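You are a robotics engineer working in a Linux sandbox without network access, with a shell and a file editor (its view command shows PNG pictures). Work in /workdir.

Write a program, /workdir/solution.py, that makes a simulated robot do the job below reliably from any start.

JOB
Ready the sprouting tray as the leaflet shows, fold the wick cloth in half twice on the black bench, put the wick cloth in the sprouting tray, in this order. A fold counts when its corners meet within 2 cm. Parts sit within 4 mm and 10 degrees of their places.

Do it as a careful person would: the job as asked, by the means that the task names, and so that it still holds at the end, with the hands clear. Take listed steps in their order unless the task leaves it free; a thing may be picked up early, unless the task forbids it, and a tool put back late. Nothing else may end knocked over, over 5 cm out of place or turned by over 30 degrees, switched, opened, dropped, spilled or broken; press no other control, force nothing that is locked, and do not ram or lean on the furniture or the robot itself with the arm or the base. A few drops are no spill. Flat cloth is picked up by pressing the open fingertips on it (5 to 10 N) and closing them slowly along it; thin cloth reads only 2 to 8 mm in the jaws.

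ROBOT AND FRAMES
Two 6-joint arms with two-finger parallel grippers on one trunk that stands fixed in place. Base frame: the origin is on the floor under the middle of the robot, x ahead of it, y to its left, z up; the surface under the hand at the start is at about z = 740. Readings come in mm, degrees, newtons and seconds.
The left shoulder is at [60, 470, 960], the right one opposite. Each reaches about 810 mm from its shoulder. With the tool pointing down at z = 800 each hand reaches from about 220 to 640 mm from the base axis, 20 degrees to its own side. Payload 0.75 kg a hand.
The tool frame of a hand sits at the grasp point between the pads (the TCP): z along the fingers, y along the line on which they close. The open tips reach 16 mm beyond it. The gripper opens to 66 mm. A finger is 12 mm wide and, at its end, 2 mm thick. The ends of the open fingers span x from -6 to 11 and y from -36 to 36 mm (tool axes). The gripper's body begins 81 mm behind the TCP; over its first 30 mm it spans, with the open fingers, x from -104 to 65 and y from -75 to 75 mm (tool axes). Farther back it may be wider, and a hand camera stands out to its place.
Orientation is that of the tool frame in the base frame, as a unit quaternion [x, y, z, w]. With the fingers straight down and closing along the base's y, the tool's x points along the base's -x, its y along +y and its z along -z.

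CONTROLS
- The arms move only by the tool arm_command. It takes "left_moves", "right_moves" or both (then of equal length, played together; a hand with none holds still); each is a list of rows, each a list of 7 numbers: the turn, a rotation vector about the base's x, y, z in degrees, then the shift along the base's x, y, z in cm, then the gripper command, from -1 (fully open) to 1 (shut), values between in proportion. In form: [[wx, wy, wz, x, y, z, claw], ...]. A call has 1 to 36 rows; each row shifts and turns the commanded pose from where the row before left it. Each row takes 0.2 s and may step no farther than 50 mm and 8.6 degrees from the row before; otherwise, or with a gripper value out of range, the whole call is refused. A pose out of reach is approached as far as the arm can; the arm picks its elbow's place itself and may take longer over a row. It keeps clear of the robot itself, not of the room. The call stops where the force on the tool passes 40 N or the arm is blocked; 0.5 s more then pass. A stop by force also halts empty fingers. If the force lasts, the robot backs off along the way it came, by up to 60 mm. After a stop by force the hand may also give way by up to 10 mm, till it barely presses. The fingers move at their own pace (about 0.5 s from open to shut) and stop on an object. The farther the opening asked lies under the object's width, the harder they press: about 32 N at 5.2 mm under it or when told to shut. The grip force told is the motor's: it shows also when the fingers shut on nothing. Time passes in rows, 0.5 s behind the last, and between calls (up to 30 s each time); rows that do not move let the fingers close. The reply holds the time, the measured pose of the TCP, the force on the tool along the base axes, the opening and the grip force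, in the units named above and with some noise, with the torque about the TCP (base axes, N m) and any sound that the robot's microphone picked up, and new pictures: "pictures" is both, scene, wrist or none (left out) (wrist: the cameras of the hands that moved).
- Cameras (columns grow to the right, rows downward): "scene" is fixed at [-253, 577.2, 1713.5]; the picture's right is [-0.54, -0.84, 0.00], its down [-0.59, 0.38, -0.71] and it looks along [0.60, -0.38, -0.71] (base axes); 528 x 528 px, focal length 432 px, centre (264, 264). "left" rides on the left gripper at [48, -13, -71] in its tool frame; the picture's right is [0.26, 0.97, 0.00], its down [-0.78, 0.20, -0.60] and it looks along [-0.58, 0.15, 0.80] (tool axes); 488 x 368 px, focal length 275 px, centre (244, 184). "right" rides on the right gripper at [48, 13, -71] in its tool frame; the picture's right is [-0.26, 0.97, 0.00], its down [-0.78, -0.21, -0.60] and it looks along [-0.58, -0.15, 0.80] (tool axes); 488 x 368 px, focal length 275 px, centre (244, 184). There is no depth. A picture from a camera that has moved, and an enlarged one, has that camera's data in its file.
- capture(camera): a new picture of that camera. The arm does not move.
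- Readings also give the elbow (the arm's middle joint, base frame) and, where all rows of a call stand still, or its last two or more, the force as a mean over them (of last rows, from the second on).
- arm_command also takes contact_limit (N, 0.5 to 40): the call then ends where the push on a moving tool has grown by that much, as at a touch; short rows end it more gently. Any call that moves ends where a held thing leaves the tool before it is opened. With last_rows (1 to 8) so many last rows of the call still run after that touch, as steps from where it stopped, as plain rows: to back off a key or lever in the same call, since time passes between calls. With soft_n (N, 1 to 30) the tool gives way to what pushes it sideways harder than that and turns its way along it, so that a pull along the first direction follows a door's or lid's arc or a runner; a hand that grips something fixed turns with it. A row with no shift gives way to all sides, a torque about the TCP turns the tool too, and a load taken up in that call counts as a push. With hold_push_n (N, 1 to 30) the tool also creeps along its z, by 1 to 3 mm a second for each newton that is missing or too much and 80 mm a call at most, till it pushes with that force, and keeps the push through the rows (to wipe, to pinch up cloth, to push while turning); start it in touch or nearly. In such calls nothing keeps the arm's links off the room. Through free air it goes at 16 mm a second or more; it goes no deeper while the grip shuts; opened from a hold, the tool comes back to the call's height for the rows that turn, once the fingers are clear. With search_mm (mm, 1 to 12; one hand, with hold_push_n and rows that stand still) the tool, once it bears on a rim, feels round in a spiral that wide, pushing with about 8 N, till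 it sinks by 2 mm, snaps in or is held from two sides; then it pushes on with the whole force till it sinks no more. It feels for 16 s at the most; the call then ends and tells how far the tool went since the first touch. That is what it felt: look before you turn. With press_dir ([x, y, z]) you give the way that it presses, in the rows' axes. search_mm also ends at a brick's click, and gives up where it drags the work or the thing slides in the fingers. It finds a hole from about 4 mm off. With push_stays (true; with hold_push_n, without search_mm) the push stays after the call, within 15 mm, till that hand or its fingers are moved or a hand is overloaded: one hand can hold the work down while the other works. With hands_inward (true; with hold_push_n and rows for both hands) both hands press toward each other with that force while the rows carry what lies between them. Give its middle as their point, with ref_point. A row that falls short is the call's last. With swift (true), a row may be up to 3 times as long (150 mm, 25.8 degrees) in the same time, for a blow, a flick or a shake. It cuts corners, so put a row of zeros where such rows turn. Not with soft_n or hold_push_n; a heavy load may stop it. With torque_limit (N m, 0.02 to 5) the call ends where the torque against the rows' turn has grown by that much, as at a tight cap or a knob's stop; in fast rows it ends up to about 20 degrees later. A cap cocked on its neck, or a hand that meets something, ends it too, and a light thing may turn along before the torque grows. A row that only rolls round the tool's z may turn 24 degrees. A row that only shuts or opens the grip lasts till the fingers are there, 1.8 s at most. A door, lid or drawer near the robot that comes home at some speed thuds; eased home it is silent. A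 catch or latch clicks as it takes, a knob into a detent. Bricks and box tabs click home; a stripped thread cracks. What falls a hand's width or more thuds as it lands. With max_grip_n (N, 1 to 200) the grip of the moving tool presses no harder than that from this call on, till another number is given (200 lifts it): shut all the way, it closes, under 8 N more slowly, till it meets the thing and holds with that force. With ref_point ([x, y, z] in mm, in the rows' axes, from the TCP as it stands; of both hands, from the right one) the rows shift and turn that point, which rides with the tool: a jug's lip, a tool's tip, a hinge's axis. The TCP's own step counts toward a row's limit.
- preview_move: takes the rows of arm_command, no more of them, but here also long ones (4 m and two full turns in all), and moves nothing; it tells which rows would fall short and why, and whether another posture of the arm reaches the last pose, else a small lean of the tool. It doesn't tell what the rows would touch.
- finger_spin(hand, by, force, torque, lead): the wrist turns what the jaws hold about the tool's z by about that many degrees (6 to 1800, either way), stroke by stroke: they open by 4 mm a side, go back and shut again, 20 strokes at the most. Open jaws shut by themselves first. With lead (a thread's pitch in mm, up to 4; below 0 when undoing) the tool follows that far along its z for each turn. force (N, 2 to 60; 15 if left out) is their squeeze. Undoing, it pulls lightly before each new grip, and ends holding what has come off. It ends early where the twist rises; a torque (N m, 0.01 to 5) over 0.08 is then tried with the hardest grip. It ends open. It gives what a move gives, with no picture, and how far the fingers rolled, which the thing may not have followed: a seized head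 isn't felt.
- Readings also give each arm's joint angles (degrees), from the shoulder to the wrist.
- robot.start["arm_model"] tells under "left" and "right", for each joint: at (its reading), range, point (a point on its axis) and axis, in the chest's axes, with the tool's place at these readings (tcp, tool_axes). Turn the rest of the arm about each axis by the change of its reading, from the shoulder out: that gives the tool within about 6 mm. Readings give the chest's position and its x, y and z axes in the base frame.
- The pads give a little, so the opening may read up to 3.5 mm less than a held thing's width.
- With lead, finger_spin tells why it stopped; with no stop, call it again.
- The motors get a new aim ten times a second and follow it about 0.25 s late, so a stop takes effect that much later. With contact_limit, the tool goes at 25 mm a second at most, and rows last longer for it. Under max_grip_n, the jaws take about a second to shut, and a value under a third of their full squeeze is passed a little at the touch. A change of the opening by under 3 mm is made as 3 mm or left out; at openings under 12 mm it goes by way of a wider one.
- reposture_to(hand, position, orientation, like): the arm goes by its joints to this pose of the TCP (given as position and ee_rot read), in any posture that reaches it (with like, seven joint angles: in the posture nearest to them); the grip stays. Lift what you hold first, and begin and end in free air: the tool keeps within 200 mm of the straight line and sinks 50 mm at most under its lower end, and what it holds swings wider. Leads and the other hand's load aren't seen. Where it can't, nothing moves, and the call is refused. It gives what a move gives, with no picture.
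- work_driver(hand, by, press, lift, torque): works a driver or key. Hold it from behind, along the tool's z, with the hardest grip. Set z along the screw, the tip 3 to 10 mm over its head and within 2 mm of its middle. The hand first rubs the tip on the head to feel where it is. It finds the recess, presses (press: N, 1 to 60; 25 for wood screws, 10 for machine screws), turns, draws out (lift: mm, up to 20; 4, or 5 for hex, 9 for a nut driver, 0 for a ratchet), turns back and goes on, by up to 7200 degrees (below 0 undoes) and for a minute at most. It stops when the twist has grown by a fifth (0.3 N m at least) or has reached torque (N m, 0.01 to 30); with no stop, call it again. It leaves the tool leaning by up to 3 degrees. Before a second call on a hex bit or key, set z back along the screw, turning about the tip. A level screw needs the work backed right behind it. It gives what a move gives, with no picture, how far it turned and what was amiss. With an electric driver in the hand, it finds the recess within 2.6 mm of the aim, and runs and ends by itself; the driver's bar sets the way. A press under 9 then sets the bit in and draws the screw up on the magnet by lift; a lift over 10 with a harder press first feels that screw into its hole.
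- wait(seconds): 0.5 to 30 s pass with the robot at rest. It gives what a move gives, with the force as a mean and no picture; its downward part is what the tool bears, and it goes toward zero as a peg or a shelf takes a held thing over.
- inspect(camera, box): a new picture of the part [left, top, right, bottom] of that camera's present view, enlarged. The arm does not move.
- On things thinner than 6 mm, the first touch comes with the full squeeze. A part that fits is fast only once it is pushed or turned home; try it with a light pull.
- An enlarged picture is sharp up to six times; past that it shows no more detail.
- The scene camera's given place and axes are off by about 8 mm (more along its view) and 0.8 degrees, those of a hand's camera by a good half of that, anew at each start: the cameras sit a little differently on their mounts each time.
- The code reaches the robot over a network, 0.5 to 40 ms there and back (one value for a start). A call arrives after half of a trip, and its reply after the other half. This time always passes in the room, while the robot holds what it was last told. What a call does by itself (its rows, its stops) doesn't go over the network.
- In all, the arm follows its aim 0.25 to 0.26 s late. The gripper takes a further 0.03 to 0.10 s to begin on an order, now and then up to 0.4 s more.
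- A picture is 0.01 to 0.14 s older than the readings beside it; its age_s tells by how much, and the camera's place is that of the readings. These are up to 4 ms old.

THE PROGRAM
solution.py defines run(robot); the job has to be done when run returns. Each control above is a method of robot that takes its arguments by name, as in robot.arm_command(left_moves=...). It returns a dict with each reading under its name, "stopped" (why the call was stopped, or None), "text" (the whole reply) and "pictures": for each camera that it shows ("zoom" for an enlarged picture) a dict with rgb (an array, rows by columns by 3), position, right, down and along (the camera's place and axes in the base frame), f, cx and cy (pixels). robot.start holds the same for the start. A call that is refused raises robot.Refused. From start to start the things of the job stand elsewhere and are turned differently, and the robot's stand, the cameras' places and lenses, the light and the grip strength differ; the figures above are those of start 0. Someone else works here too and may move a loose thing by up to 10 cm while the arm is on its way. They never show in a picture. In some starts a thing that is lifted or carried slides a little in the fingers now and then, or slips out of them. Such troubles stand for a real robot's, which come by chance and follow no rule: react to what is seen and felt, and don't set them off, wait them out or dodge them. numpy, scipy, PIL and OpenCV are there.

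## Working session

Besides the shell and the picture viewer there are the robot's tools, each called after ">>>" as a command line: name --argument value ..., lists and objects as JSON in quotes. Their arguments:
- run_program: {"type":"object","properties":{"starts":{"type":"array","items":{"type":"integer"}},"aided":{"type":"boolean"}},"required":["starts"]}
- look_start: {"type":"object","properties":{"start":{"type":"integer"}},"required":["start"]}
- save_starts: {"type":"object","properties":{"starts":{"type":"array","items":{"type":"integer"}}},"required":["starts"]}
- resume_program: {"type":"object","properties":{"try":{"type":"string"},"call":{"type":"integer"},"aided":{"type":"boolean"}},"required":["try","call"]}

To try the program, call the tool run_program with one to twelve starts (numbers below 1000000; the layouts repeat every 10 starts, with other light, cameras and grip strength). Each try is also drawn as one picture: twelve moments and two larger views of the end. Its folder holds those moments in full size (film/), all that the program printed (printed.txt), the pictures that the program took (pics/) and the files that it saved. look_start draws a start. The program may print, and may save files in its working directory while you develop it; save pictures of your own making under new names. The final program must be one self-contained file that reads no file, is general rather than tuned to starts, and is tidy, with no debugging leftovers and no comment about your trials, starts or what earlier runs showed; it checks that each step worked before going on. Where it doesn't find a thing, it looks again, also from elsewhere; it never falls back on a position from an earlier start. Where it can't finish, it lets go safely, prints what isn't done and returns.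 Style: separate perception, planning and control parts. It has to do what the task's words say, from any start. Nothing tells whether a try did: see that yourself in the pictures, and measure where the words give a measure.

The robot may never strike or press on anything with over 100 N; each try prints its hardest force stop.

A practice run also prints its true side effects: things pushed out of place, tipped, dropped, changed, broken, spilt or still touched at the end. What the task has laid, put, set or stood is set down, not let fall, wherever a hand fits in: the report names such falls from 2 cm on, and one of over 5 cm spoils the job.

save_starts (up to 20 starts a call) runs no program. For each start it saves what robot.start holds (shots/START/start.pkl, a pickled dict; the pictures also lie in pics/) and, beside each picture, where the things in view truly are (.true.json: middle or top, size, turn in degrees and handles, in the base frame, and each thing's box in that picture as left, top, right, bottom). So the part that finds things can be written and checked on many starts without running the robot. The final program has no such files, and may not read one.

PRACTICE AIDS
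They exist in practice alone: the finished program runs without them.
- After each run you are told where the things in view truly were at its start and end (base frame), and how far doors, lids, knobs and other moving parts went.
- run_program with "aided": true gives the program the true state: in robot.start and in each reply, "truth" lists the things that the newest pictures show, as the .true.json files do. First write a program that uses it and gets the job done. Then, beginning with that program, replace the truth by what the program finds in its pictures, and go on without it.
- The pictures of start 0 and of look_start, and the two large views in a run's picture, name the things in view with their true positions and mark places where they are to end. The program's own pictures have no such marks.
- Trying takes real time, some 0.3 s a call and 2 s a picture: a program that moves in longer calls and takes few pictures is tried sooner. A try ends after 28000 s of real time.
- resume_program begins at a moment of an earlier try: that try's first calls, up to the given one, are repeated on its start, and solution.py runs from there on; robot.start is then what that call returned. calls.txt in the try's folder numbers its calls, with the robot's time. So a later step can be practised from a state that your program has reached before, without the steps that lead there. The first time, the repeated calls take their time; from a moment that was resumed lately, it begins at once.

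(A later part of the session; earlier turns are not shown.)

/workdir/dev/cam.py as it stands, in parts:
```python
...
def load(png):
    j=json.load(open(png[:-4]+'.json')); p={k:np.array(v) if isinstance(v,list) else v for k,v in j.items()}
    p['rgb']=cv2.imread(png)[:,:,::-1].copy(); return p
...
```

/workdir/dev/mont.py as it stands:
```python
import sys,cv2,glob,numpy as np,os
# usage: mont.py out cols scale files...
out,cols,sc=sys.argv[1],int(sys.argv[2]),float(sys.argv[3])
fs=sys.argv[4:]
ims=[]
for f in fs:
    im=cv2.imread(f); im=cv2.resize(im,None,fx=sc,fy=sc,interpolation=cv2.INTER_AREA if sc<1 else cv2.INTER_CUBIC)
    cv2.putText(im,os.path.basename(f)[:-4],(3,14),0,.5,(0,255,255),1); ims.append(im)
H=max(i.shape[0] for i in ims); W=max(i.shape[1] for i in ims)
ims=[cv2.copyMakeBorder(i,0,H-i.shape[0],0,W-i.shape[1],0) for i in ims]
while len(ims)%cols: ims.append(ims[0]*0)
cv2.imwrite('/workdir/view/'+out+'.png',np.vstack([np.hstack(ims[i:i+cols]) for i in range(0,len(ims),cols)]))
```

View /workdir/view/a.png

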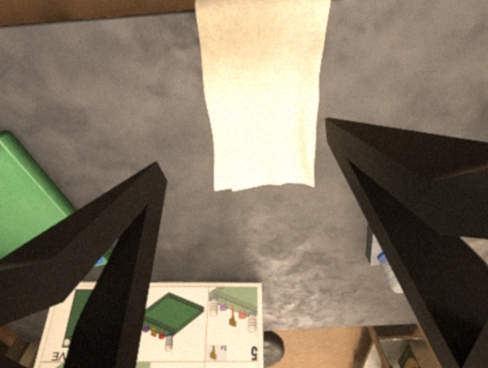

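```bash
cd /workdir; grep -v "== [a-c,e-z]" runs/092_start6/notes.txt | cut -c1-170 | sed 's/array//g' | grep -v "rack \|locate"; cat runs/092_start6/printed.txt; ls runs/092_start6/pics | grep png | tr '\n' ' '
```

```text
[2 3s]    TRUE [[325,147,741],[333,-156,741],[637,-153,741],[629,149,741]] top 742 open 1.00 spread 433
[19 23s] calibrated left 6 [ 0.  -0.5  0.6  3.6 -0.4 -0.9  0.2 -0. ] 1.84 [558.9 225.3 740. ]
[19 23s] calibrated right 6 [-0.   0.1 -0.  -2.5 -1.6  1.9  0.1 -0.1] 3.75 [ 646.7 -371.2  740. ]
[20 23s] == done survey {'left': ([ 0. , -0.5,  0.6,  3.6, -0.4, -0.9,  0.2, -0. ]), 'right': ([-0. ,  0.1, -0. , -2.5, -1.6,  1.9,  0.1, -0.1])}
[33 45s]    TRUE [[324,146,741],[334,-156,741],[637,-153,741],[628,150,741]] top 742 open 1.00 spread 433
[37 52s] == done fetch 
[39 56s] new green 55600.00
[57 83s]    TRUE [[323,142,741],[334,-158,741],[638,-154,741],[627,148,741]] top 742 open 1.00 spread 432
[57 83s] aligned [-23.9  -0.4   1.9] [-23.   -0.6   2.6] [1.5 1.4]
[58 83s] == done return 
[60 88s] bench edge 266.50
[63 91s] cloth [485.6 -10.1 741.5] 2.00 1.00
[66 95s] cloth [482.8 -10.1 741.5] 2.00 1.00
[66 95s]   corner [325.4 139.3 741.5] [321.3 140.4 741.5]
[66 95s]   corner [629.3 144.6 741.5] [627.3 149.5 741.5]
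[66 95s]   hem [475.4 139.6 741.5]
[66 95s]   corner [ 339.4 -156.6  741.5] [ 338.  -158.   741.5]
[66 95s]   corner [ 643.3 -161.9  741.5] [ 642.3 -151.5  741.5]
[66 95s]   hem [ 487.3 -161.   741.5]
[69 100s] in place 1.00
[73 105s] down [-0.3  0.3  0.7] [0.3 1.  1.9]
[75 114s] pinched (([ 0.3,  0.2, -0.7]), 5.6) (([-0.7,  0. , -1.9]), 2.0)
[76 120s] moved [-0.8 -5.1 -6.8  0.1  0.7 -1.4] [ 1.   1.8 -2.2 -1.5  0.4  0.8]
[77 120s]    TRUE [[643,70,756],[548,-217,758],[561,-230,770],[658,56,766]] top 903 open 0.13 spread 311
[78 123s] moved [-2.5 -2.7 -1.3 -0.4  0.4 -0.8] [-0.   1.9  2.7 -0.8 -0.5  0.6]
[79 123s]    TRUE [[627,75,741],[521,-208,741],[522,-214,742],[626,70,741]] top 778 open 0.51 spread 307
[83 131s] pressed [-1.  -1.5 -3.5 -0.1 -0.   0.3] [-3.6 -1.6  9.2]
[84 137s] swung [517.9 117.2 752. ] [290.   47.9 739.7] [284.5  56.  744.5] [-1.4 -5.1  9.2]
[85 137s]    TRUE [[538,-15,741],[242,-13,724],[237,-15,722],[533,-14,742]] top 763 open 0.52 spread 301
[88 140s]    TRUE [[538,-16,741],[249,-13,715],[244,-16,715],[532,-15,742]] top 756 open 0.50 spread 294
[88 140s] == done first 
[90 147s] folded [375.7  52.2 741.5] -0.32 1.00
[90 147s]   far end 1.50
[90 147s] by length 41.68
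[93 153s] pressed [-0.7 -3.7 -5.2 -0.2  0.1 -0.8] [-3.7 -5.7  7.9]
[94 154s] slid [-6.1 -1.3 -5.3 -1.   0.3  0.3] [-4.7 -6.1  5.7]
[95 155s] slid [ 0.2  1.4 -5.3 -0.9  0.3  0.2] [ -8.1 -10.6   9.2]
[99 161s]    TRUE [[545,-15,741],[248,-13,732],[243,-16,731],[539,-15,742]] top 756 open 0.52 spread 302
[99 161s] folded [384.1  53.  741.5] 1.00 1.00
[99 161s]   far end 0.27
[99 161s] by length 32.83
[101 165s]   overhang left [241.6 139.5 741.5] 266.00 [284.  129.1 741.5] 24.42
[102 165s]   overhang right [240.9 -27.4 741.5] 267.00 [285.  -21.6 741.5] 26.13
[103 165s]    text: left hand would fall short: row 1 (row 1: the arm would meet the robot's body; short by 23.0 mm and 2.0 degrees; no clear posture reaches the last pos
[104 165s]    text: left hand would fall short: row 1 (row 1: the arm would meet the robot's body; short by 18.0 mm and 1.0 degrees; no clear posture reaches the last pos
[105 165s]    text: left hand would fall short: row 1 (row 1: the arm would meet the robot's body; short by 11.0 mm and 1.0 degrees; another posture of the arm reaches th
[106 165s]   lean 42.00 -6.00
[107 165s]   lean 42.00 3.00
[110 170s]    TRUE [[545,-15,741],[249,-13,732],[247,-13,731],[539,-15,742]] top 755 open 0.51 spread 298
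[111 170s] at [-13.    4.   -1.3] [-1.2 -0.3 -1.3]
[113 172s]    TRUE [[545,-15,741],[252,-8,745],[246,-9,746],[539,-15,742]] top 758 open 0.52 spread 299
[114 172s] half [-12.8  12.2  -0.8] [ 1.1 -8.7  0.7]
[116 173s]    TRUE [[545,-15,741],[252,-3,744],[244,-10,756],[539,-15,742]] top 758 open 0.52 spread 301
[117 173s] in [-7.7  5.9  2.4] [ 1.7 -3.3 -1.2]
[119 179s]    TRUE [[545,-15,741],[261,4,747],[244,-11,762],[539,-15,742]] top 764 open 0.52 spread 301
[120 179s] closed (([249.4, 111. , 748.8]), 2.2) (([256.3,   2.7, 742.3]), 2.2)
[122 190s] moved [ -5.2  -0.7 -10.4   1.4   1.3  -0.7] [-1.5  3.4 -4.9 -2.9  0.4  0.3]
[123 190s]    TRUE [[546,-15,741],[467,0,836],[475,-7,858],[540,-14,742]] top 858 open 0.28 spread 80
[123 190s]   corner [540.8 -16.3 741.5] [547.  -12.3 741.5]
[124 190s]    TRUE [[546,-15,741],[467,0,835],[475,-7,857],[540,-14,742]] top 857 open 0.28 spread 80
[124 190s]   corner [547.7 138.3 741.5] [535.7 133.1 741.5]
[125 192s] moved [-0.5 -0.7 -0.2  0.4 -0.   0.3] [-1.  -0.4 -1.7 -0.1 -0.2 -0. ]
[126 192s]    TRUE [[546,-15,741],[515,2,792],[524,-10,811],[540,-14,742]] top 811 open 0.25 spread 35
[126 192s]   corner [547.  -12.3 741.5] [547.8 -12.9 741.5]
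[127 192s]   corner [536.5 132.6 741.5] None
[128 194s] moved [ 5.3 -8.1 23.8 -1.1 -1.2  0.3] [ 0.4 -1.7 -1.2 -0.3  0.2 -0.5]
[129 194s]    TRUE [[545,-15,741],[523,1,759],[532,-11,779],[539,-14,742]] top 788 open 0.26 spread 27
[130 194s] landed (([541. , 100. , 784.1]), ([535.4, 108.3, 760. ])) (([531.1,   5. , 758.7]), ([530.6,   6.8, 760. ]))
[132 195s]    TRUE [[545,-15,741],[527,3,762],[536,-10,777],[539,-14,742]] top 777 open 0.27 spread 25
[133 195s] opened [542.2  98.3 784.2] [532.8   4.3 759.1]
[135 197s]    TRUE [[545,-15,741],[534,-6,751],[549,-22,747],[539,-14,742]] top 774 open 0.27 spread 22
[136 197s] backed [533.7 132.9 785.2] [532.2 -23.2 781.3]
[138 199s] == done second 
[140 206s] folded [477.6  47.3 741.5] 1.00 1.00
[141 206s] new green 1104.00
[141 206s] laid [ 51.5 430. ] -10.85
[143 210s] in place 1.00
[143 210s]   fold [401.3  58.  741.5]
[148 216s] down [-0.6  0.8  0.4]
[150 219s] pinched (([ 1.8, -4.4, -2.4]), 6.4)
[151 219s]    TRUE [[532,-16,741],[515,-7,751],[536,-22,746],[526,-15,742]] top 773 open 0.26 spread 26
[151 219s] held [403.4  53.3 740.9]
[153 229s] moved [-0.3  3.5  5.  -0.3  3.3 -0. ]
[154 229s]    TRUE [[532,-121,741],[523,-145,752],[535,-117,746],[531,-126,742]] top 828 open 0.20 spread 30
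[154 229s] gate [ 468.7 -221.6  807.2]
[155 229s] new green 0.00
[156 233s] moved [-4.6  2.2  1.6  0.9  0.2  0.1]
[160 244s]    TRUE [[547,-303,745],[540,-328,755],[547,-298,750],[545,-307,746]] top 777 open 0.27 spread 31
[160 244s] folded [ 505.7 -383.3  741.5] 102.76 0.96
[161 244s] new green 0.00
[161 244s] laid [-9.4  2.7] 90.91
[162 244s] == done put 
000_left.png 000_right.png 000_scene.png 002_left.png 005_right.png 007_left.png 008_right.png 011_left.png 012_right.png 014_left.png 015_right.png 018_left.png 019_right.png 021_left.png 022_right.png 023_zoom.png 026_left.png 028_left.png 040_left.png 044_right.png 045_zoom.png 047_scene.png 049_left.png 052_left.png 054_left.png 069_left.png 070_zoom.png 072_left.png 075_left.png 076_right.png 078_left.png 079_right.png 082_left.png 083_right.png 093_zoom.png 096_zoom.png 103_zoom.png 107_zoom.png 109_right.png 120_right.png 122_left.png 123_right.png 132_left.png 133_right.png 135_left.png 136_right.png 138_left.png 139_right.png 142_left.png 143_right.png 147_right.png 148_left.png 150_right.png 151_left.png 153_left.png 154_right.png 156_left.png 157_right.png 159_left.png 160_right.png 162_zoom.png 165_right.png 166_scene.png 168_right.png 177_right.png 180_right.png 181_scene.png 187_right.png 188_scene.png 189_zoom.png 
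```

```bash
cd /workdir && cd runs/092_start6/pics && python3 /workdir/dev/mont.py a 4 1.0 123_right.png 133_right.png 136_right.png 139_right.png 143_right.png 147_right.png 150_right.png 154_right.png 157_right.png 160_right.png 165_right.png 187_right.png
```

```text
(no output)
```

View /workdir/view/a.png

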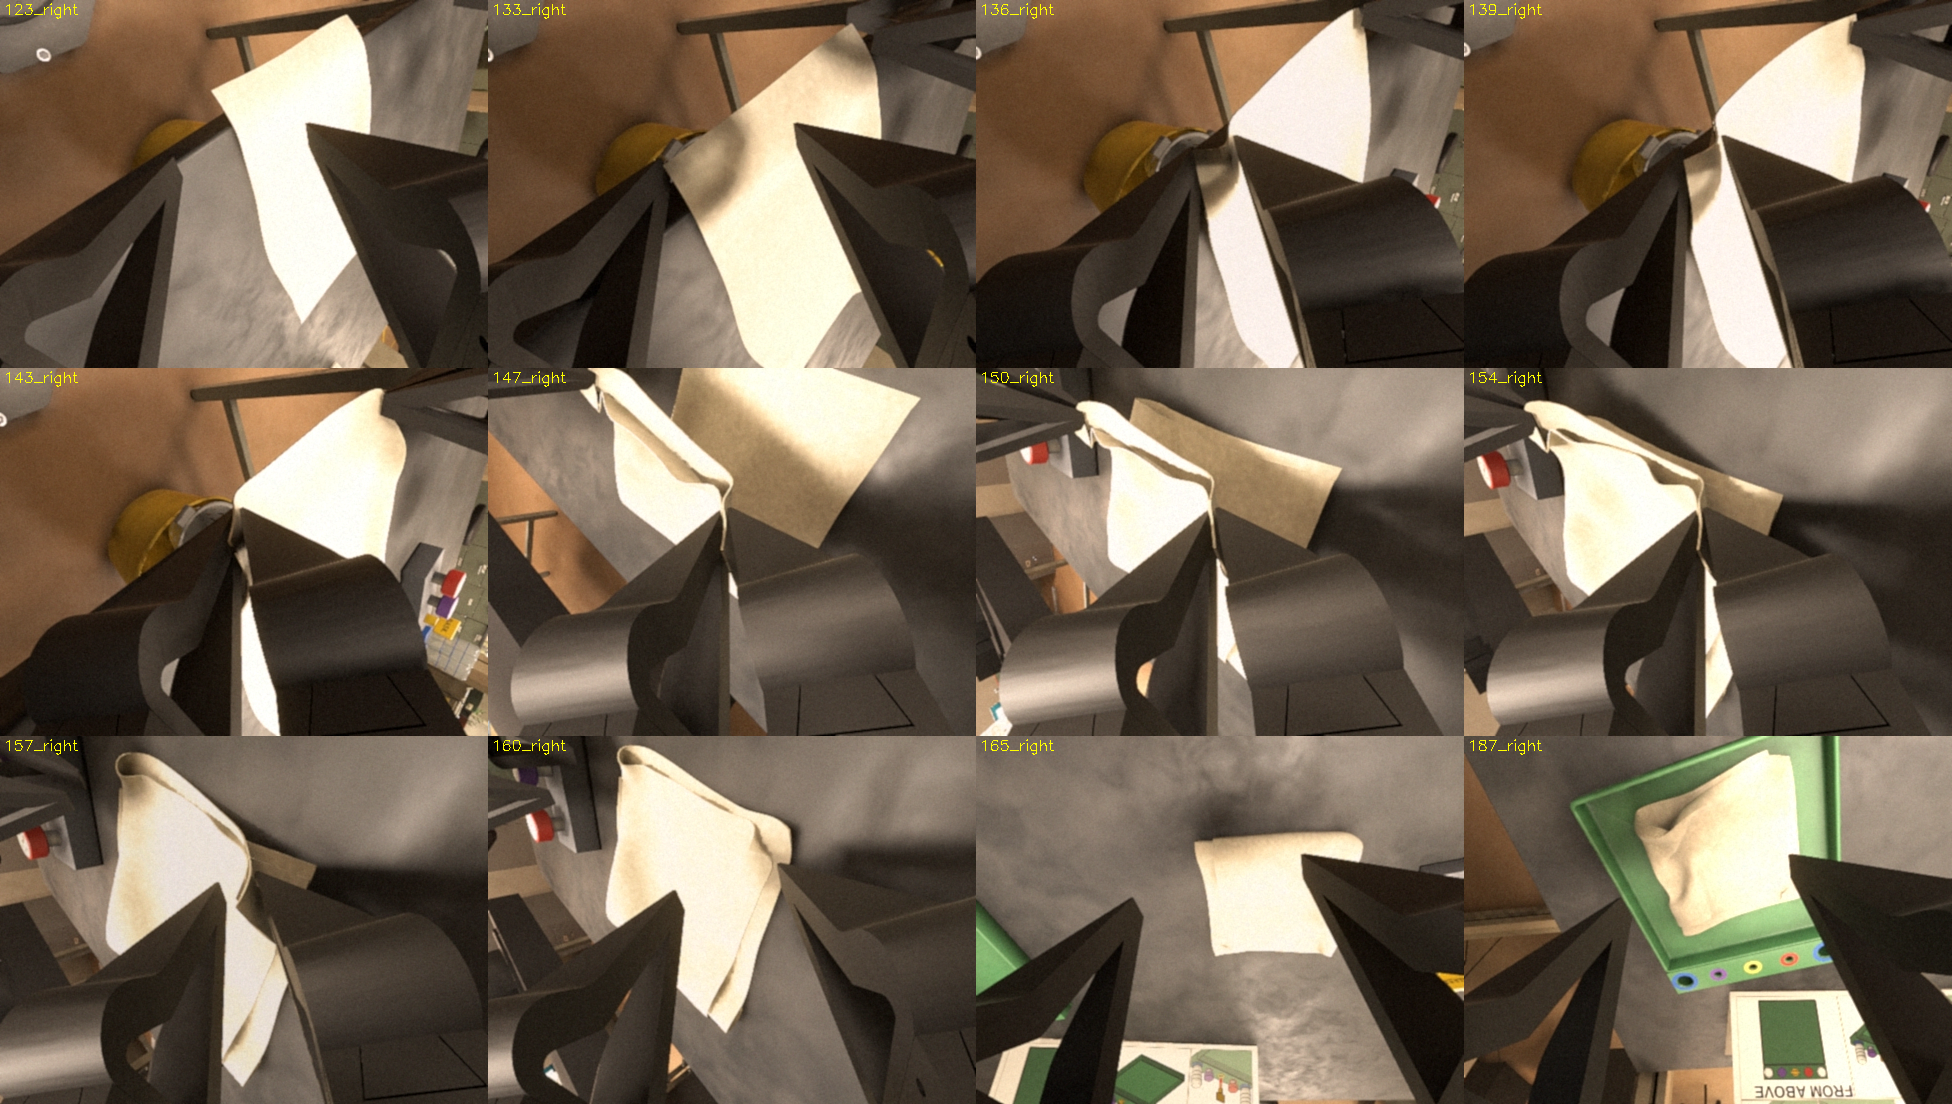

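```bash
cd /workdir && for r in $(ls runs | sed -n '63,92p'); do if grep -q "closed" runs/$r/notes.txt 2>/dev/null; then echo "--- $r $(grep -o 'bite, depth = .*' runs/$r/solution.py | head -1 | cut -c1-80)"; grep -B1 " at \[\| half \| in \[\|closed\|landed\|backed" runs/$r/notes.txt | grep -v "^--" | cut -c1-135 | sed 's/array//g' | head -12; fi; done | head -150
```

```text
--- 061_start3 
[199 286s]   lean 42.00 0.00
[201 292s] at [-7.3  2.  -0.5  0.4  0.4 -0.8] [-10.8   9.8  13.7]
[202 292s]    TRUE [[550,-22,741],[248,-22,735],[243,-27,736],[544,-21,742]] top 755 open 0.54 spread 307
[202 292s] at [-13.9   0.4  -3.1  -0.3   0.7   1.1] [-14.  -15.3  14.8]
[204 294s] closed 2.00 [ 0.  -0.4 -0.5  0.1 -0.1 -0.2]
[205 294s]    TRUE [[544,-21,741],[250,-12,752],[246,-15,758],[538,-21,742]] top 762 open 0.52 spread 298
[205 294s] closed 2.00 [-1.7  3.  -1.3  0.4 -0.   0.6]
[214 310s] moved [-3.7 -0.7 -4.6  2.1  0.8 -0.7] [-2.1  2.5 -6.2 -2.4  1.   0.8]
[214 310s] landed [526.1 101.8 757.5] [530.1 102.1 762.5]
[215 310s]    TRUE [[535,-26,741],[518,3,768],[519,-1,772],[529,-24,742]] top 778 open 0.26 spread 34
[215 310s] landed [515.2  16.1 752.1] [517.6  14.  758.8]
[260 382s]   lean 42.00 0.00
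--- 062_start17 
[44 59s]   locate socket block [-0.8  0.6  1.7 -0.3  0.1 -0.3] 146 0.81
[45 62s] drip feeder at [-1.1  0.4  0.   0.1 -0.1  0.3]
[70 93s]   locate socket block [-0.2  0.5  1.   0.   0.1 -0.2] 127 0.92
[72 97s] drip feeder at [ 0.9 -0.2 -0.2 -0.   0.1  0. ]
[94 127s]   locate socket block [-0.3  0.8 -0.7  0.1  0.6  0.2] 177 0.68
[95 132s] dial thermometer at [-0.6 -0.1 -1.2 -0.   0.2  0. ]
[117 160s]   locate socket block [ 1.7  0.2  0.1  0.3 -0.8  1. ] 137 0.81
[120 163s] moisture meter at [-0.1 -0.8 -2.7  0.6 -0.3  0.3]
[140 190s]   locate socket block [ 0.7  0.3  0.5  0.2 -0.2  0.1] 109 0.92
[141 192s] name stake at [ 0.6  1.3  0.4 -0.   0.2 -0.5]
[210 310s]    TRUE [[547,-10,741],[246,2,733],[243,-21,734],[544,-14,741]] top 766 open 0.53 spread 304
[211 310s] at [-8.8  3.2 -2.6] [-2.3 -1.8 -1.3]
--- 063_start17 
[55 77s]   lean 42.00 -3.00
[59 83s] at [-8.1  1.  -1.1] [-14.7   0.5  -1.7]
[61 85s]    TRUE [[548,1,741],[259,10,726],[244,-2,751],[534,-20,741]] top 775 open 0.52 spread 304
[62 85s] closed (([-0.3, -0.8, -0.6]), 1.5) (([-1.5,  0.8, -0.6]), 1.3)
[69 100s]    TRUE [[544,-1,741],[495,-5,754],[523,-5,772],[528,-21,741]] top 794 open 0.30 spread 49
[70 100s] landed (([525.9,  72.8, 759.3]), ([527. ,  74.2, 765.4])) (([515. ,   8.2, 759.1]), ([515.8,   7. , 762.4
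--- 071_start17 
[72 109s]    TRUE [[546,-20,741],[245,-18,732],[242,-18,732],[541,-16,742]] top 756 open 0.52 spread 304
[73 109s] at [-8.2  1.4 -0.8] [-14.9  -0.   -0.8]
[75 120s]    TRUE [[545,-20,741],[259,2,749],[259,2,749],[540,-16,742]] top 762 open 0.50 spread 287
[76 120s] closed (([ 2.5, -0.1, -0.2]), 2.2) (([-1.5,  2. ,  0. ]), 2.2)
[83 135s]    TRUE [[547,-19,741],[519,-4,761],[523,-10,772],[542,-16,742]] top 780 open 0.27 spread 32
[84 135s] landed (([518.7,  98.1, 759. ]), ([520.4, 100.3, 765.8])) (([519.4,  10.6, 753. ]), ([525.9,   9.8, 763.1
--- 073_start17 
[58 109s]    TRUE [[546,-20,741],[245,-18,732],[242,-18,732],[541,-16,742]] top 756 open 0.52 spread 304
[59 109s] at [-8.5  1.6 -1.4] [-15.5  -0.7  -1.8]
[62 112s]    TRUE [[546,-20,741],[243,-15,739],[239,-16,740],[541,-16,742]] top 756 open 0.52 spread 307
[63 112s] half [-7.6 12.5 -0.1] [-13.9 -14.5  -2.2]
[65 114s]    TRUE [[542,-21,741],[243,-11,743],[239,-12,745],[538,-18,742]] top 756 open 0.51 spread 303
[66 114s] closed (([-7.6, 12.7, -0.2]), 1.8) (([-13.8, -14.5,  -1.8]), 1.5)
[73 128s]    TRUE [[549,-19,741],[532,-11,768],[533,-13,770],[544,-16,742]] top 770 open 0.27 spread 19
[73 128s] landed (([524. , 111.2, 763.4]), ([525.9, 112.8, 764.5])) (([530.9,  -0.7, 763.9]), ([533.7,   0.2, 764.5
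[78 132s]    TRUE [[549,-19,741],[534,-19,747],[541,-21,742],[545,-16,742]] top 768 open 0.27 spread 15
[79 132s] backed [525.1 134.2 784.3] [534.1 -22.8 781. ]
--- 074_start17 bite, depth = (18.0, 16.0) if hand.sign > 0 else (26.0, 17.0)
[57 109s]    TRUE [[546,-20,741],[245,-18,732],[242,-18,732],[541,-16,742]] top 756 open 0.52 spread 304
[58 109s] at [-4.3  0.4 -1.3] [-11.5  -1.1  -2.2]
[60 111s]    TRUE [[544,-21,741],[242,-12,737],[237,-12,738],[539,-17,742]] top 756 open 0.52 spread 307
[61 111s] half [-5.2 11.4 -0.4] [-11.9 -14.5  -2.1]
[63 117s]    TRUE [[534,-18,741],[243,-2,717],[241,-2,716],[530,-14,742]] top 759 open 0.50 spread 293
[64 117s] closed (([-5. , 11.7,  0.7]), 4.4) (([-11.7, -14.9,  -1.3]), 0.0)
--- 075_start17 bite, depth = (23.0, 16.0) if hand.sign > 0 else (27.0, 17.0)
[57 109s]    TRUE [[546,-20,741],[244,-17,733],[242,-17,733],[541,-16,742]] top 756 open 0.52 spread 304
[58 109s] at [-4.8  0.9 -1.8] [-10.8   0.2  -1.1]
[61 110s]    TRUE [[546,-20,741],[243,-13,744],[237,-11,744],[539,-17,742]] top 757 open 0.52 spread 309
[61 110s] half [-5.4 10.3 -0.8] [-11.2 -10.   -1.5]
[63 112s]    TRUE [[546,-20,741],[245,-11,752],[238,-9,751],[540,-17,742]] top 758 open 0.52 spread 308
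[64 112s] in [ 0.4  3.7 -3. ] [-5.6 -1.4 -1.7]
[66 113s]    TRUE [[540,-21,741],[243,-6,756],[238,-4,755],[533,-19,742]] top 762 open 0.50 spread 302
[67 113s] closed (([256.2, 108. , 739.5]), 2.0) (([244.4,  12.3, 740. ]), 2.0)
--- 076_start17 bite, depth = (23.0, 16.0) if hand.sign > 0 else (27.0, 17.0)
[57 109s]    TRUE [[546,-20,741],[245,-18,732],[242,-18,732],[541,-16,742]] top 756 open 0.52 spread 304
[58 109s] at [-1.5  1.  -0.3] [-7.8 -1.6 -1.9]
[60 111s]    TRUE [[546,-20,741],[243,-16,741],[240,-17,743],[541,-16,742]] top 756 open 0.52 spread 306
[61 111s] half [-2.4 10.6  1.3] [ -8.9 -13.   -2.8]
[63 112s]    TRUE [[546,-20,741],[244,-13,749],[241,-13,751],[541,-16,742]] top 757 open 0.51 spread 305
[64 112s] in [ 3.1  3.8 -2.2] [-1.6 -2.8 -2.1]
[66 114s]    TRUE [[536,-24,741],[245,-7,754],[240,-7,755],[533,-21,742]] top 758 open 0.50 spread 296
[67 114s] closed (([260.3, 113.1, 743.7]), 2.0) (([248.7,   7.4, 742.7]), 1.8)
--- 077_start17 bite, depth = (23.0, 16.0) if hand.sign > 0 else (27.0, 17.0)
[54 0s]   lean 42.00 -3.00
[58 109s] at [-6.3  2.4 -2.1] [-13.7  -2.1  -2.8]
[60 111s]    TRUE [[546,-20,741],[243,-13,740],[239,-13,741],[541,-16,742]] top 756 open 0.52 spread 307
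[61 111s] half [-6.8 11.2 -1.7] [-12.1 -13.6  -3.2]
[63 113s]    TRUE [[546,-20,741],[250,1,742],[242,-2,747],[541,-16,742]] top 756 open 0.50 spread 305
[64 113s] in [-1.3  5.6 -3.8] [-9.8 -3.4 -2.8]
[66 114s]    TRUE [[538,-21,741],[250,3,745],[243,0,749],[532,-18,742]] top 761 open 0.48 spread 296
[67 114s] closed (([254.1, 106.5, 735.4]), 1.8) (([240.3,  14.8, 736.4]), 1.3)
--- 078_start17 bite, depth = (22.0, 15.0) if hand.sign > 0 else (26.0, 15.5)
[57 109s]    TRUE [[546,-20,741],[245,-18,733],[242,-17,732],[541,-16,742]] top 756 open 0.52 spread 304
[58 109s] at [-4.8  0.4 -1.8] [-12.   -0.2  -2.2]
[60 110s]    TRUE [[546,-20,741],[243,-14,743],[238,-13,744],[540,-17,742]] top 756 open 0.52 spread 308
[61 110s] half [-4.9  9.1 -1. ] [-12.8 -10.2  -3.3]
[63 112s]    TRUE [[546,-20,741],[246,-11,753],[240,-10,754],[541,-17,742]] top 759 open 0.52 spread 306
[64 112s] in [ 0.2  2.5 -0.5] [-4.6 -2.4 -0.9]
[66 113s]    TRUE [[544,-20,741],[246,-6,758],[240,-5,759],[536,-18,742]] top 759 open 0.51 spread 304
[67 113s] closed (([258. , 108. , 743.9]), 2.0) (([247.7,  11.3, 743.4]), 2.0)
[76 129s]    TRUE [[543,-20,741],[527,-2,783],[528,0,781],[534,-16,742]] top 783 open 0.25 spread 25
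[77 129s] landed (([514.2, 109.1, 769.2]), ([515.6, 116.1, 764.5])) (([521.7,  16. , 767.4]), ([529.7,   4. , 764.5
[82 132s]    TRUE [[543,-21,741],[547,-18,742],[546,-8,741],[535,-16,742]] top 769 open 0.27 spread 14
[83 132s] backed [523.4 148.  779.5] [544.4 -34.3 774.7]
--- 079_start17 bite, depth = (22.0, 15.0) if hand.sign > 0 else (26.0, 15.5)
[57 109s]    TRUE [[546,-20,741],[244,-17,733],[242,-16,733],[541,-16,742]] top 756 open 0.52 spread 304
[58 109s] at [-4.2  0.7 -1. ] [-11.7   0.8  -1.8]
[61 110s]    TRUE [[546,-20,741],[243,-14,743],[238,-13,745],[540,-17,742]] top 756 open 0.52 spread 308
[61 110s] half [-4.2  9.4 -0.2] [-13.2  -9.4  -3.4]
[63 112s]    TRUE [[546,-20,741],[247,-10,754],[239,-9,753],[540,-17,742]] top 759 open 0.52 spread 307
[64 112s] in [1.8 7.7 2.9] [-3.3 -2.7  0.7]
[66 118s]    TRUE [[540,-17,741],[248,-4,758],[241,-2,759],[532,-16,742]] top 762 open 0.49 spread 299
[67 118s] closed (([261.7, 112.5, 748.4]), 2.2) (([250.1,  12.2, 745.2]), 2.0)
[76 133s]    TRUE [[533,-20,741],[522,-3,779],[526,-2,779],[525,-17,742]] top 781 open 0.25 spread 20
[77 133s] landed (([508.3, 105.2, 771.1]), ([507. , 106. , 767.4])) (([515.2,  13. , 764.9]), ([515.2,  12.7, 764.2
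[82 137s]    TRUE [[533,-20,741],[529,-13,744],[543,-10,741],[526,-17,742]] top 767 open 0.26 spread 18
[83 137s] backed [508.9 129.8 790.2] [515.9 -10.8 783.6]
--- 080_start17 bite, depth = (22.0, 15.0) if hand.sign > 0 else (26.0, 15.5)
[57 109s]    TRUE [[546,-20,741],[245,-18,733],[242,-18,732],[541,-16,742]] top 756 open 0.52 spread 304
[58 109s] at [-4.5  1.2 -1.6] [-11.7  -0.8  -2.1]
[60 110s]    TRUE [[546,-20,741],[244,-15,743],[238,-13,743],[540,-17,742]] top 756 open 0.52 spread 308
[61 110s] half [-4.2 10.  -0.3] [-12.3 -11.1  -3.7]
[63 112s]    TRUE [[546,-20,741],[245,-10,751],[239,-9,750],[540,-17,742]] top 758 open 0.52 spread 307
[64 112s] in [1.  8.3 1.5] [-6.5 -3.4  0.2]
[66 118s]    TRUE [[536,-21,741],[245,-4,756],[239,-2,756],[530,-18,742]] top 762 open 0.49 spread 298
[67 118s] closed (([261.6, 113.2, 747. ]), 2.2) (([245.6,  11.7, 744.3]), 1.8)
[77 133s]    TRUE [[538,-21,741],[527,-6,770],[531,-5,770],[532,-18,742]] top 778 open 0.26 spread 19
[77 133s] landed (([502. , 101.5, 759.6]), ([499.7, 101.7, 756. ])) (([522.1,   8.7, 757.8]), ([520.8,   7.1, 756. 
[82 142s]    TRUE [[538,-21,741],[528,-11,758],[541,-8,753],[533,-18,742]] top 773 open 0.27 spread 14
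[83 142s] backed [499.9 129.9 780.4] [525.4 -23.6 775.4]
```

```bash
cd /workdir && sed -n 1,98p src/30_things.py; python3 - <<'E'
import json,glob,numpy as np
for s in range(10):
    T={}
    for f in glob.glob(f'/workdir/shots/{s}/pics/*.true.json'):
        d=json.load(open(f))
        for t in (d if isinstance(d,list) else d.get('things',d.get('truth'))):
            T.setdefault(t['name']+(' top' if 'top' in t else ''),t)
    t=T['sprouting tray']; m=np.array(t['middle']); a=np.radians(t['turn']+90 if 'turn' in t else t['turn_deg']+90)
    R=np.array([[np.cos(a),-np.sin(a)],[np.sin(a),np.cos(a)]])
    print(s,m,round(np.degrees(a)),'feeder',(m[:2]+R@[110,90]).round(),'rim',(m[:2]+R@[-131,110]).round(),(m[:2]+R@[131,110]).round(),'stake',T['name stake']['middle'],[ (k,v.get('middle'),v.get('size')) for k,v in T.items() if k not in('sprouting tray','sprouting tray top','name stake','drip feeder','dial thermometer','moisture meter','wick cloth')][:2])
E
```

```text
# ============================================================================
# Perception: the things of the job
# ============================================================================

SOCKET_TOP = 26.0       # height of the tray's and the rack's top over the bench
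SEAT = 6.0              # height of a seated part's foot over the bench


@dataclass
class Kind:
    """A kind of part. Its frame has the origin at its foot and z along it."""
    name: str
    colour: str
    solids: list
    width: float        # across the place where it is held
    grip_height: float  # where the pads bear on it
    mark_height: float  # of the middle of its coloured portion
    stem: float         # radius of the portion that enters the socket
    height: float


def dial(name, colour):
    solids = [cylinder(4.0, (0, 20), "metal"), cylinder(7.0, (20, 34), "metal"),
              cylinder(15.0, (33.8, 46.2), colour), cylinder(12.8, (46.7, 46.8), "white")]
    return Kind(name, colour, solids, 30.0, 40.0, 41.0, 4.0, 46.0)


FEEDER = Kind("drip feeder", "blue",
              [cylinder(10.0, (0, 20), "blue"), cylinder(14.0, (20, 31), "blue"),
               cylinder(16.0, (34, 86), "clear", scale=np.inf),
               *(cylinder(16.1, (z - 0.55, z + 0.55), "blue", scale=2.2) for z in (48, 60, 72))],
              32.0, 54.0, 25.0, 10.0, 86.0)
THERMOMETER = dial("dial thermometer", "red")
METER = dial("moisture meter", "purple")
STAKE = Kind("name stake", "yellow",
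             [cylinder(4.0, (0, 20), "yellow"), cylinder(7.0, (20, 34), "yellow"),
              box((-1.5, 1.5), (-15, 15), (34.5, 56), "yellow")],
             30.0, 44.0, 40.0, 4.0, 56.0)


@dataclass
class Socket:
    kind: Kind
    at: tuple
    filled: bool

    @property
    def seat(self):
        return frame(None, [*self.at, SEAT])


class Holder:
    """The tray or the rack. Its frame lies on the bench under the middle socket."""

    def __init__(self, name, body, sockets, ringed):
        self.name, self.body, self.sockets, self.ringed = name, body, sockets, ringed
        self.pose = None

    def solids(self):
        solids = list(self.body)
        for socket in self.sockets:
            kind, top = socket.kind, SOCKET_TOP
            if self.ringed:
                solids.append(cylinder(kind.stem + 7.4, (top, top + 0.1), kind.colour, socket.at))
            if socket.filled:
                solids += [solid.placed(socket.seat) for solid in kind.solids[1:]]
            else:
                bore = cylinder(kind.stem + 2.0, (top, top + 0.2), "green" if self.ringed else None, socket.at)
                solids.append(bore)
        return solids

    def placed_solids(self):
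        return [solid.placed(self.pose) for solid in self.solids()]

    def marks(self):
        """The coloured spots by which it is known: their colours and places."""
        return [(s.kind.colour, np.array([*s.at, SEAT + s.kind.mark_height if s.filled else SOCKET_TOP]))
                for s in self.sockets if s.filled or self.ringed]


def empty_tray():
    body = [box((-21.5, 21.5), (-110, 110), (0, SOCKET_TOP), "green"),
            box((-241, -21.5), (-109.5, 109.5), (0, SOCKET_TOP - 0.7), "green")]
    kinds = (FEEDER, THERMOMETER, STAKE, METER, FEEDER)
    sockets = [Socket(kind, (0.0, 46.0 * (2 - i)), False) for i, kind in enumerate(kinds)]
    return Holder("sprouting tray", body, sockets, True)


def full_rack():
    body = [box((-120, 120), (-24, 24), (1, SOCKET_TOP), "grey")]
    kinds = (THERMOMETER, METER, STAKE, FEEDER, FEEDER)
    sockets = [Socket(kind, (48.0 * (i - 2), 0.0), True) for i, kind in enumerate(kinds)]
    return Holder("socket block", body, sockets, False)


HUES = {"red": (2, 16, 0.42), "yellow": (48, 13, 0.5), "green": (122, 38, 0.18),
        "blue": (222, 22, 0.3), "purple": (283, 34, 0.22)}
Traceback (most recent call last):
  File "<stdin>", line 8, in <module>
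KeyError: 'middle'
```

```bash
cd /workdir && python3 dev/mont.py a 5 0.75 $(for s in 0 1 2 3 4 5 6 7 8 9; do ls shots/$s/pics/*scene.png | head -1; done)
```

```text
(no output)
```

View /workdir/view/a.png

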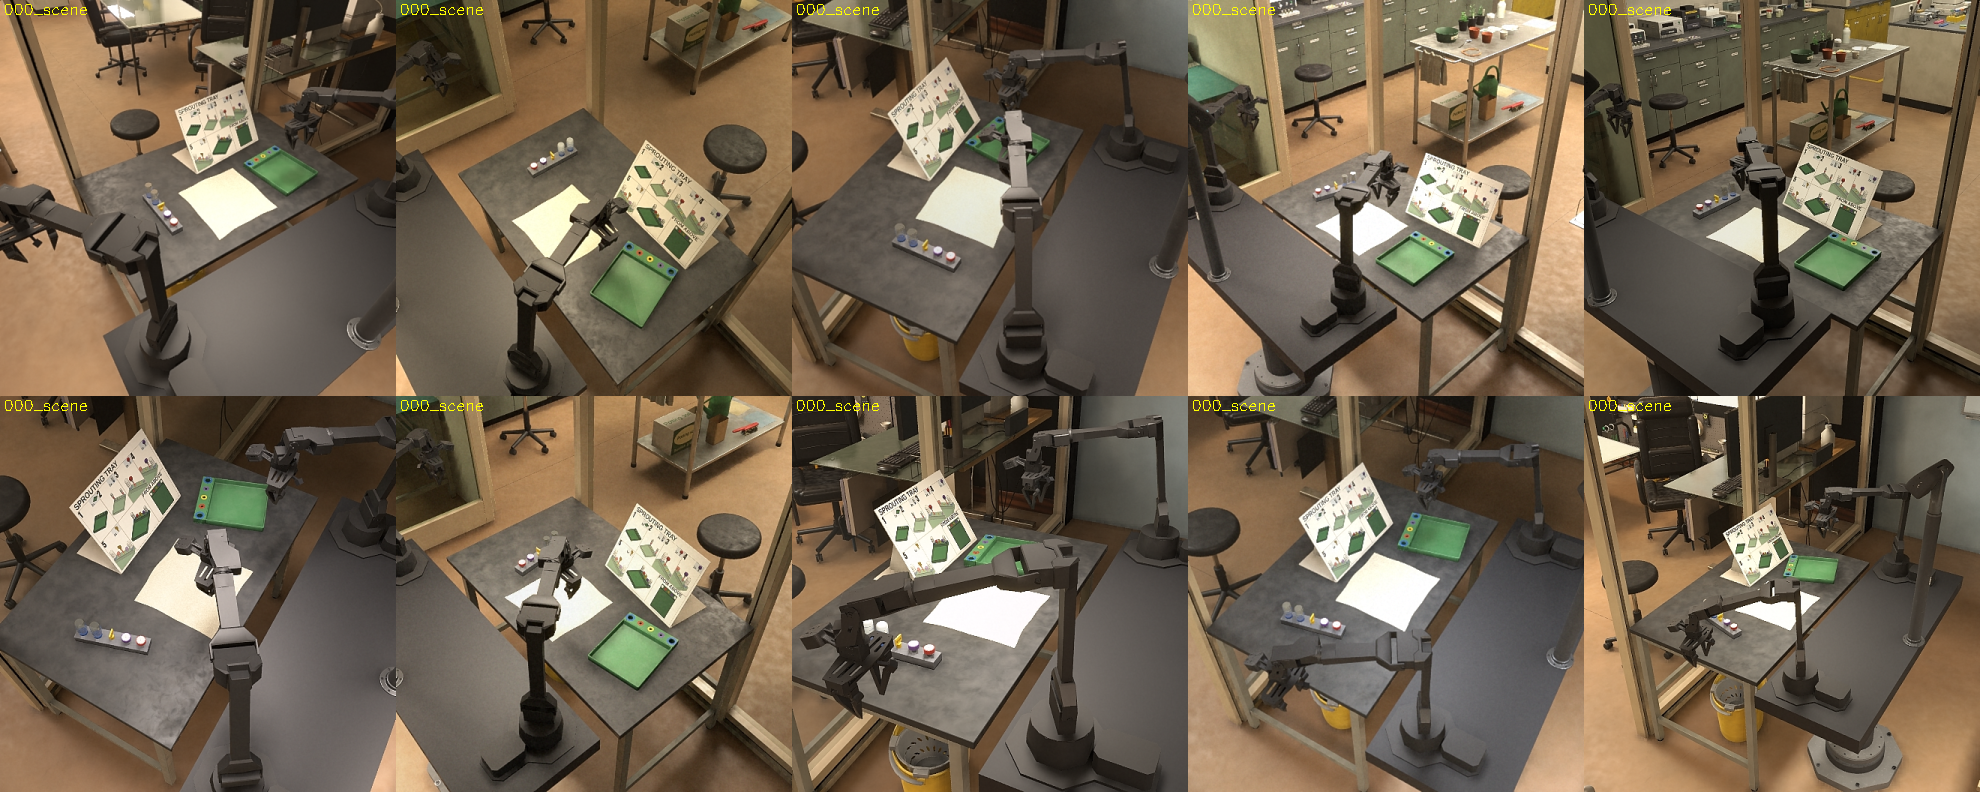

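```bash
cd /workdir && python3 - <<'E'
import json,glob,numpy as np
for s in range(10):
    T={}
    for f in glob.glob(f'/workdir/shots/{s}/pics/*.true.json'):
        d=json.load(open(f))
        if s==0 and 'scene' in f: print(str(d)[:600])
        for t in (d if isinstance(d,list) else d.get('things',d.get('truth'))):
            T.setdefault(t['name']+(' top' if 'top' in t else ''),t)
    try:
        t=T['sprouting tray']; k=[x for x in t if 'mid' in x or 'cent' in x][0]; m=np.array(t[k]); a=np.radians([v for x,v in t.items() if 'turn' in x][0]+90)
        R=np.array([[np.cos(a),-np.sin(a)],[np.sin(a),np.cos(a)]])
        print(s,m,round(np.degrees(a)),'feeder',(m[:2]+R@[110,92]).round(),'rim',(m[:2]+R@[-131,110]).round(),(m[:2]+R@[131,110]).round(),'stake',T['name stake'][k],[v for x,v in T['name stake'].items() if 'turn' in x])
    except Exception as e: print(s,e,list(T))
E
```

```text
{'time_s': 0.0, 'things': [{'name': 'sprouting tray', 'centre': [499.0, -375.0, 753.0], 'size': [220.0, 263.0, 26.0], 'yaw': -83.0, 'tilt': 0, 'foot_top_z': [740.0, 766.0], 'box': [324, 194, 424, 262]}, {'name': 'drip feeder', 'centre': [655.0, 222.0, 789.0], 'size': [32.0, 32.0, 86.0], 'yaw': -88.0, 'tilt': 0, 'foot_top_z': [746.0, 832.0], 'box': [193, 244, 204, 265]}, {'name': 'dial thermometer', 'centre': [463.0, 215.0, 769.0], 'size': [30.0, 30.0, 46.0], 'yaw': -88.0, 'tilt': 0, 'foot_top_z': [746.0, 792.0], 'box': [227, 290, 237, 302]}, {'name': 'name stake', 'centre': [559.0, 219.0, 774.
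0 list index out of range ['sprouting tray', 'drip feeder', 'dial thermometer', 'name stake', 'moisture meter', 'wick cloth', 'black bench top', 'sprouting tray top', 'leaflet']
1 list index out of range ['sprouting tray', 'drip feeder', 'dial thermometer', 'name stake', 'moisture meter', 'wick cloth', 'sprouting tray top', 'leaflet']
2 list index out of range ['sprouting tray', 'drip feeder', 'dial thermometer', 'name stake', 'moisture meter', 'wick cloth', 'black bench top', 'sprouting tray top', 'leaflet', 'socket block']
3 list index out of range ['sprouting tray', 'drip feeder', 'dial thermometer', 'name stake', 'moisture meter', 'wick cloth', 'black bench top', 'sprouting tray top']
4 list index out of range ['sprouting tray', 'drip feeder', 'dial thermometer', 'name stake', 'moisture meter', 'wick cloth', 'black bench top', 'sprouting tray top']
5 list index out of range ['sprouting tray', 'drip feeder', 'dial thermometer', 'name stake', 'moisture meter', 'wick cloth', 'black bench top', 'sprouting tray top', 'socket block']
6 list index out of range ['sprouting tray', 'drip feeder', 'dial thermometer', 'name stake', 'moisture meter', 'wick cloth', 'black bench top', 'sprouting tray top']
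7 list index out of range ['sprouting tray', 'drip feeder', 'dial thermometer', 'name stake', 'moisture meter', 'wick cloth', 'sprouting tray top', 'leaflet']
8 list index out of range ['sprouting tray', 'drip feeder', 'dial thermometer', 'name stake', 'moisture meter', 'wick cloth', 'black bench top', 'sprouting tray top', 'leaflet']
9 list index out of range ['sprouting tray', 'dial thermometer', 'name stake', 'moisture meter', 'wick cloth', 'sprouting tray top']
```

```bash
cd /workdir && python3 - <<'E'
import json,glob,numpy as np
for s in range(10):
    T={}
    for f in glob.glob(f'/workdir/shots/{s}/pics/*.true.json'):
        for t in json.load(open(f))['things']: T.setdefault(t['name']+(' top' if 'top' in t else ''),t)
    t=T['sprouting tray']; m=np.array(t['centre']); a=np.radians(t['yaw']+90)
    R=np.array([[np.cos(a),-np.sin(a)],[np.sin(a),np.cos(a)]])
    L=T.get('leaflet',{})
    print(s,m,round(np.degrees(a)),'feeder',(m[:2]+R@[110,92]).round(),'rim',(m[:2]+R@[-131,110]).round(),(m[:2]+R@[131,110]).round(),'stake',T['name stake']['centre'][:2],T['name stake']['yaw']+90,L.get('centre'),L.get('size'),L.get('yaw'))
print(T.get('black bench top'), json.load(open(glob.glob('/workdir/shots/0/pics/*scene.true.json')[0]))['things'][7])
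E
```

```text
0 [ 499. -375.  753.] 7 feeder [ 597. -270.] rim [ 356. -282.] [ 616. -250.] stake [559.0, 219.0] 2.0 [811.0, -233.0, 873.0] [420.0, 193.0, 265.0] -82.0
1 [ 538. -418.  753.] 17 feeder [ 616. -298.] rim [ 381. -351.] [ 631. -275.] stake [636.0, 251.0] -1.0 [821.0, -281.0, 873.0] [420.0, 193.0, 265.0] -89.0
2 [ 506. -405.  753.] -11 feeder [ 632. -336.] rim [ 398. -272.] [ 656. -322.] stake [511.0, 222.0] -1.0 [778.0, -296.0, 873.0] [420.0, 193.0, 265.0] -90.0
3 [ 488. -394.  753.] 3 feeder [ 593. -296.] rim [ 351. -291.] [ 613. -277.] stake [571.0, 244.0] -15.0 None None None
4 [ 512. -419.  753.] -1 feeder [ 624. -329.] rim [ 383. -307.] [ 645. -311.] stake [524.0, 230.0] -5.0 None None None
5 [ 540. -443.  753.] 20 feeder [ 612. -319.] rim [ 379. -384.] [ 625. -295.] stake [602.0, 260.0] 17.0 None None None
6 [ 531. -383.  753.] 11 feeder [ 621. -272.] rim [ 381. -300.] [ 639. -250.] stake [565.0, 238.0] 8.0 None None None
7 [ 566. -389.  753.] 5 feeder [ 668. -288.] rim [ 426. -291.] [ 687. -268.] stake [602.0, 262.0] 3.0 [829.0, -257.0, 873.0] [420.0, 193.0, 265.0] -89.0
8 [ 460. -405.  753.] 12 feeder [ 548. -292.] rim [ 309. -325.] [ 565. -270.] stake [628.0, 247.0] 12.0 [765.0, -194.0, 873.0] [420.0, 193.0, 265.0] -92.0
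9 [ 493. -405.  753.] 21 feeder [ 563. -280.] rim [ 331. -349.] [ 576. -255.] stake [615.0, 228.0] -15.0 None None None
None {'name': 'black bench', 'top': [615.0, -95.0, 740.0], 'size': [1090.0, 680.0], 'yaw': -90.0}
```

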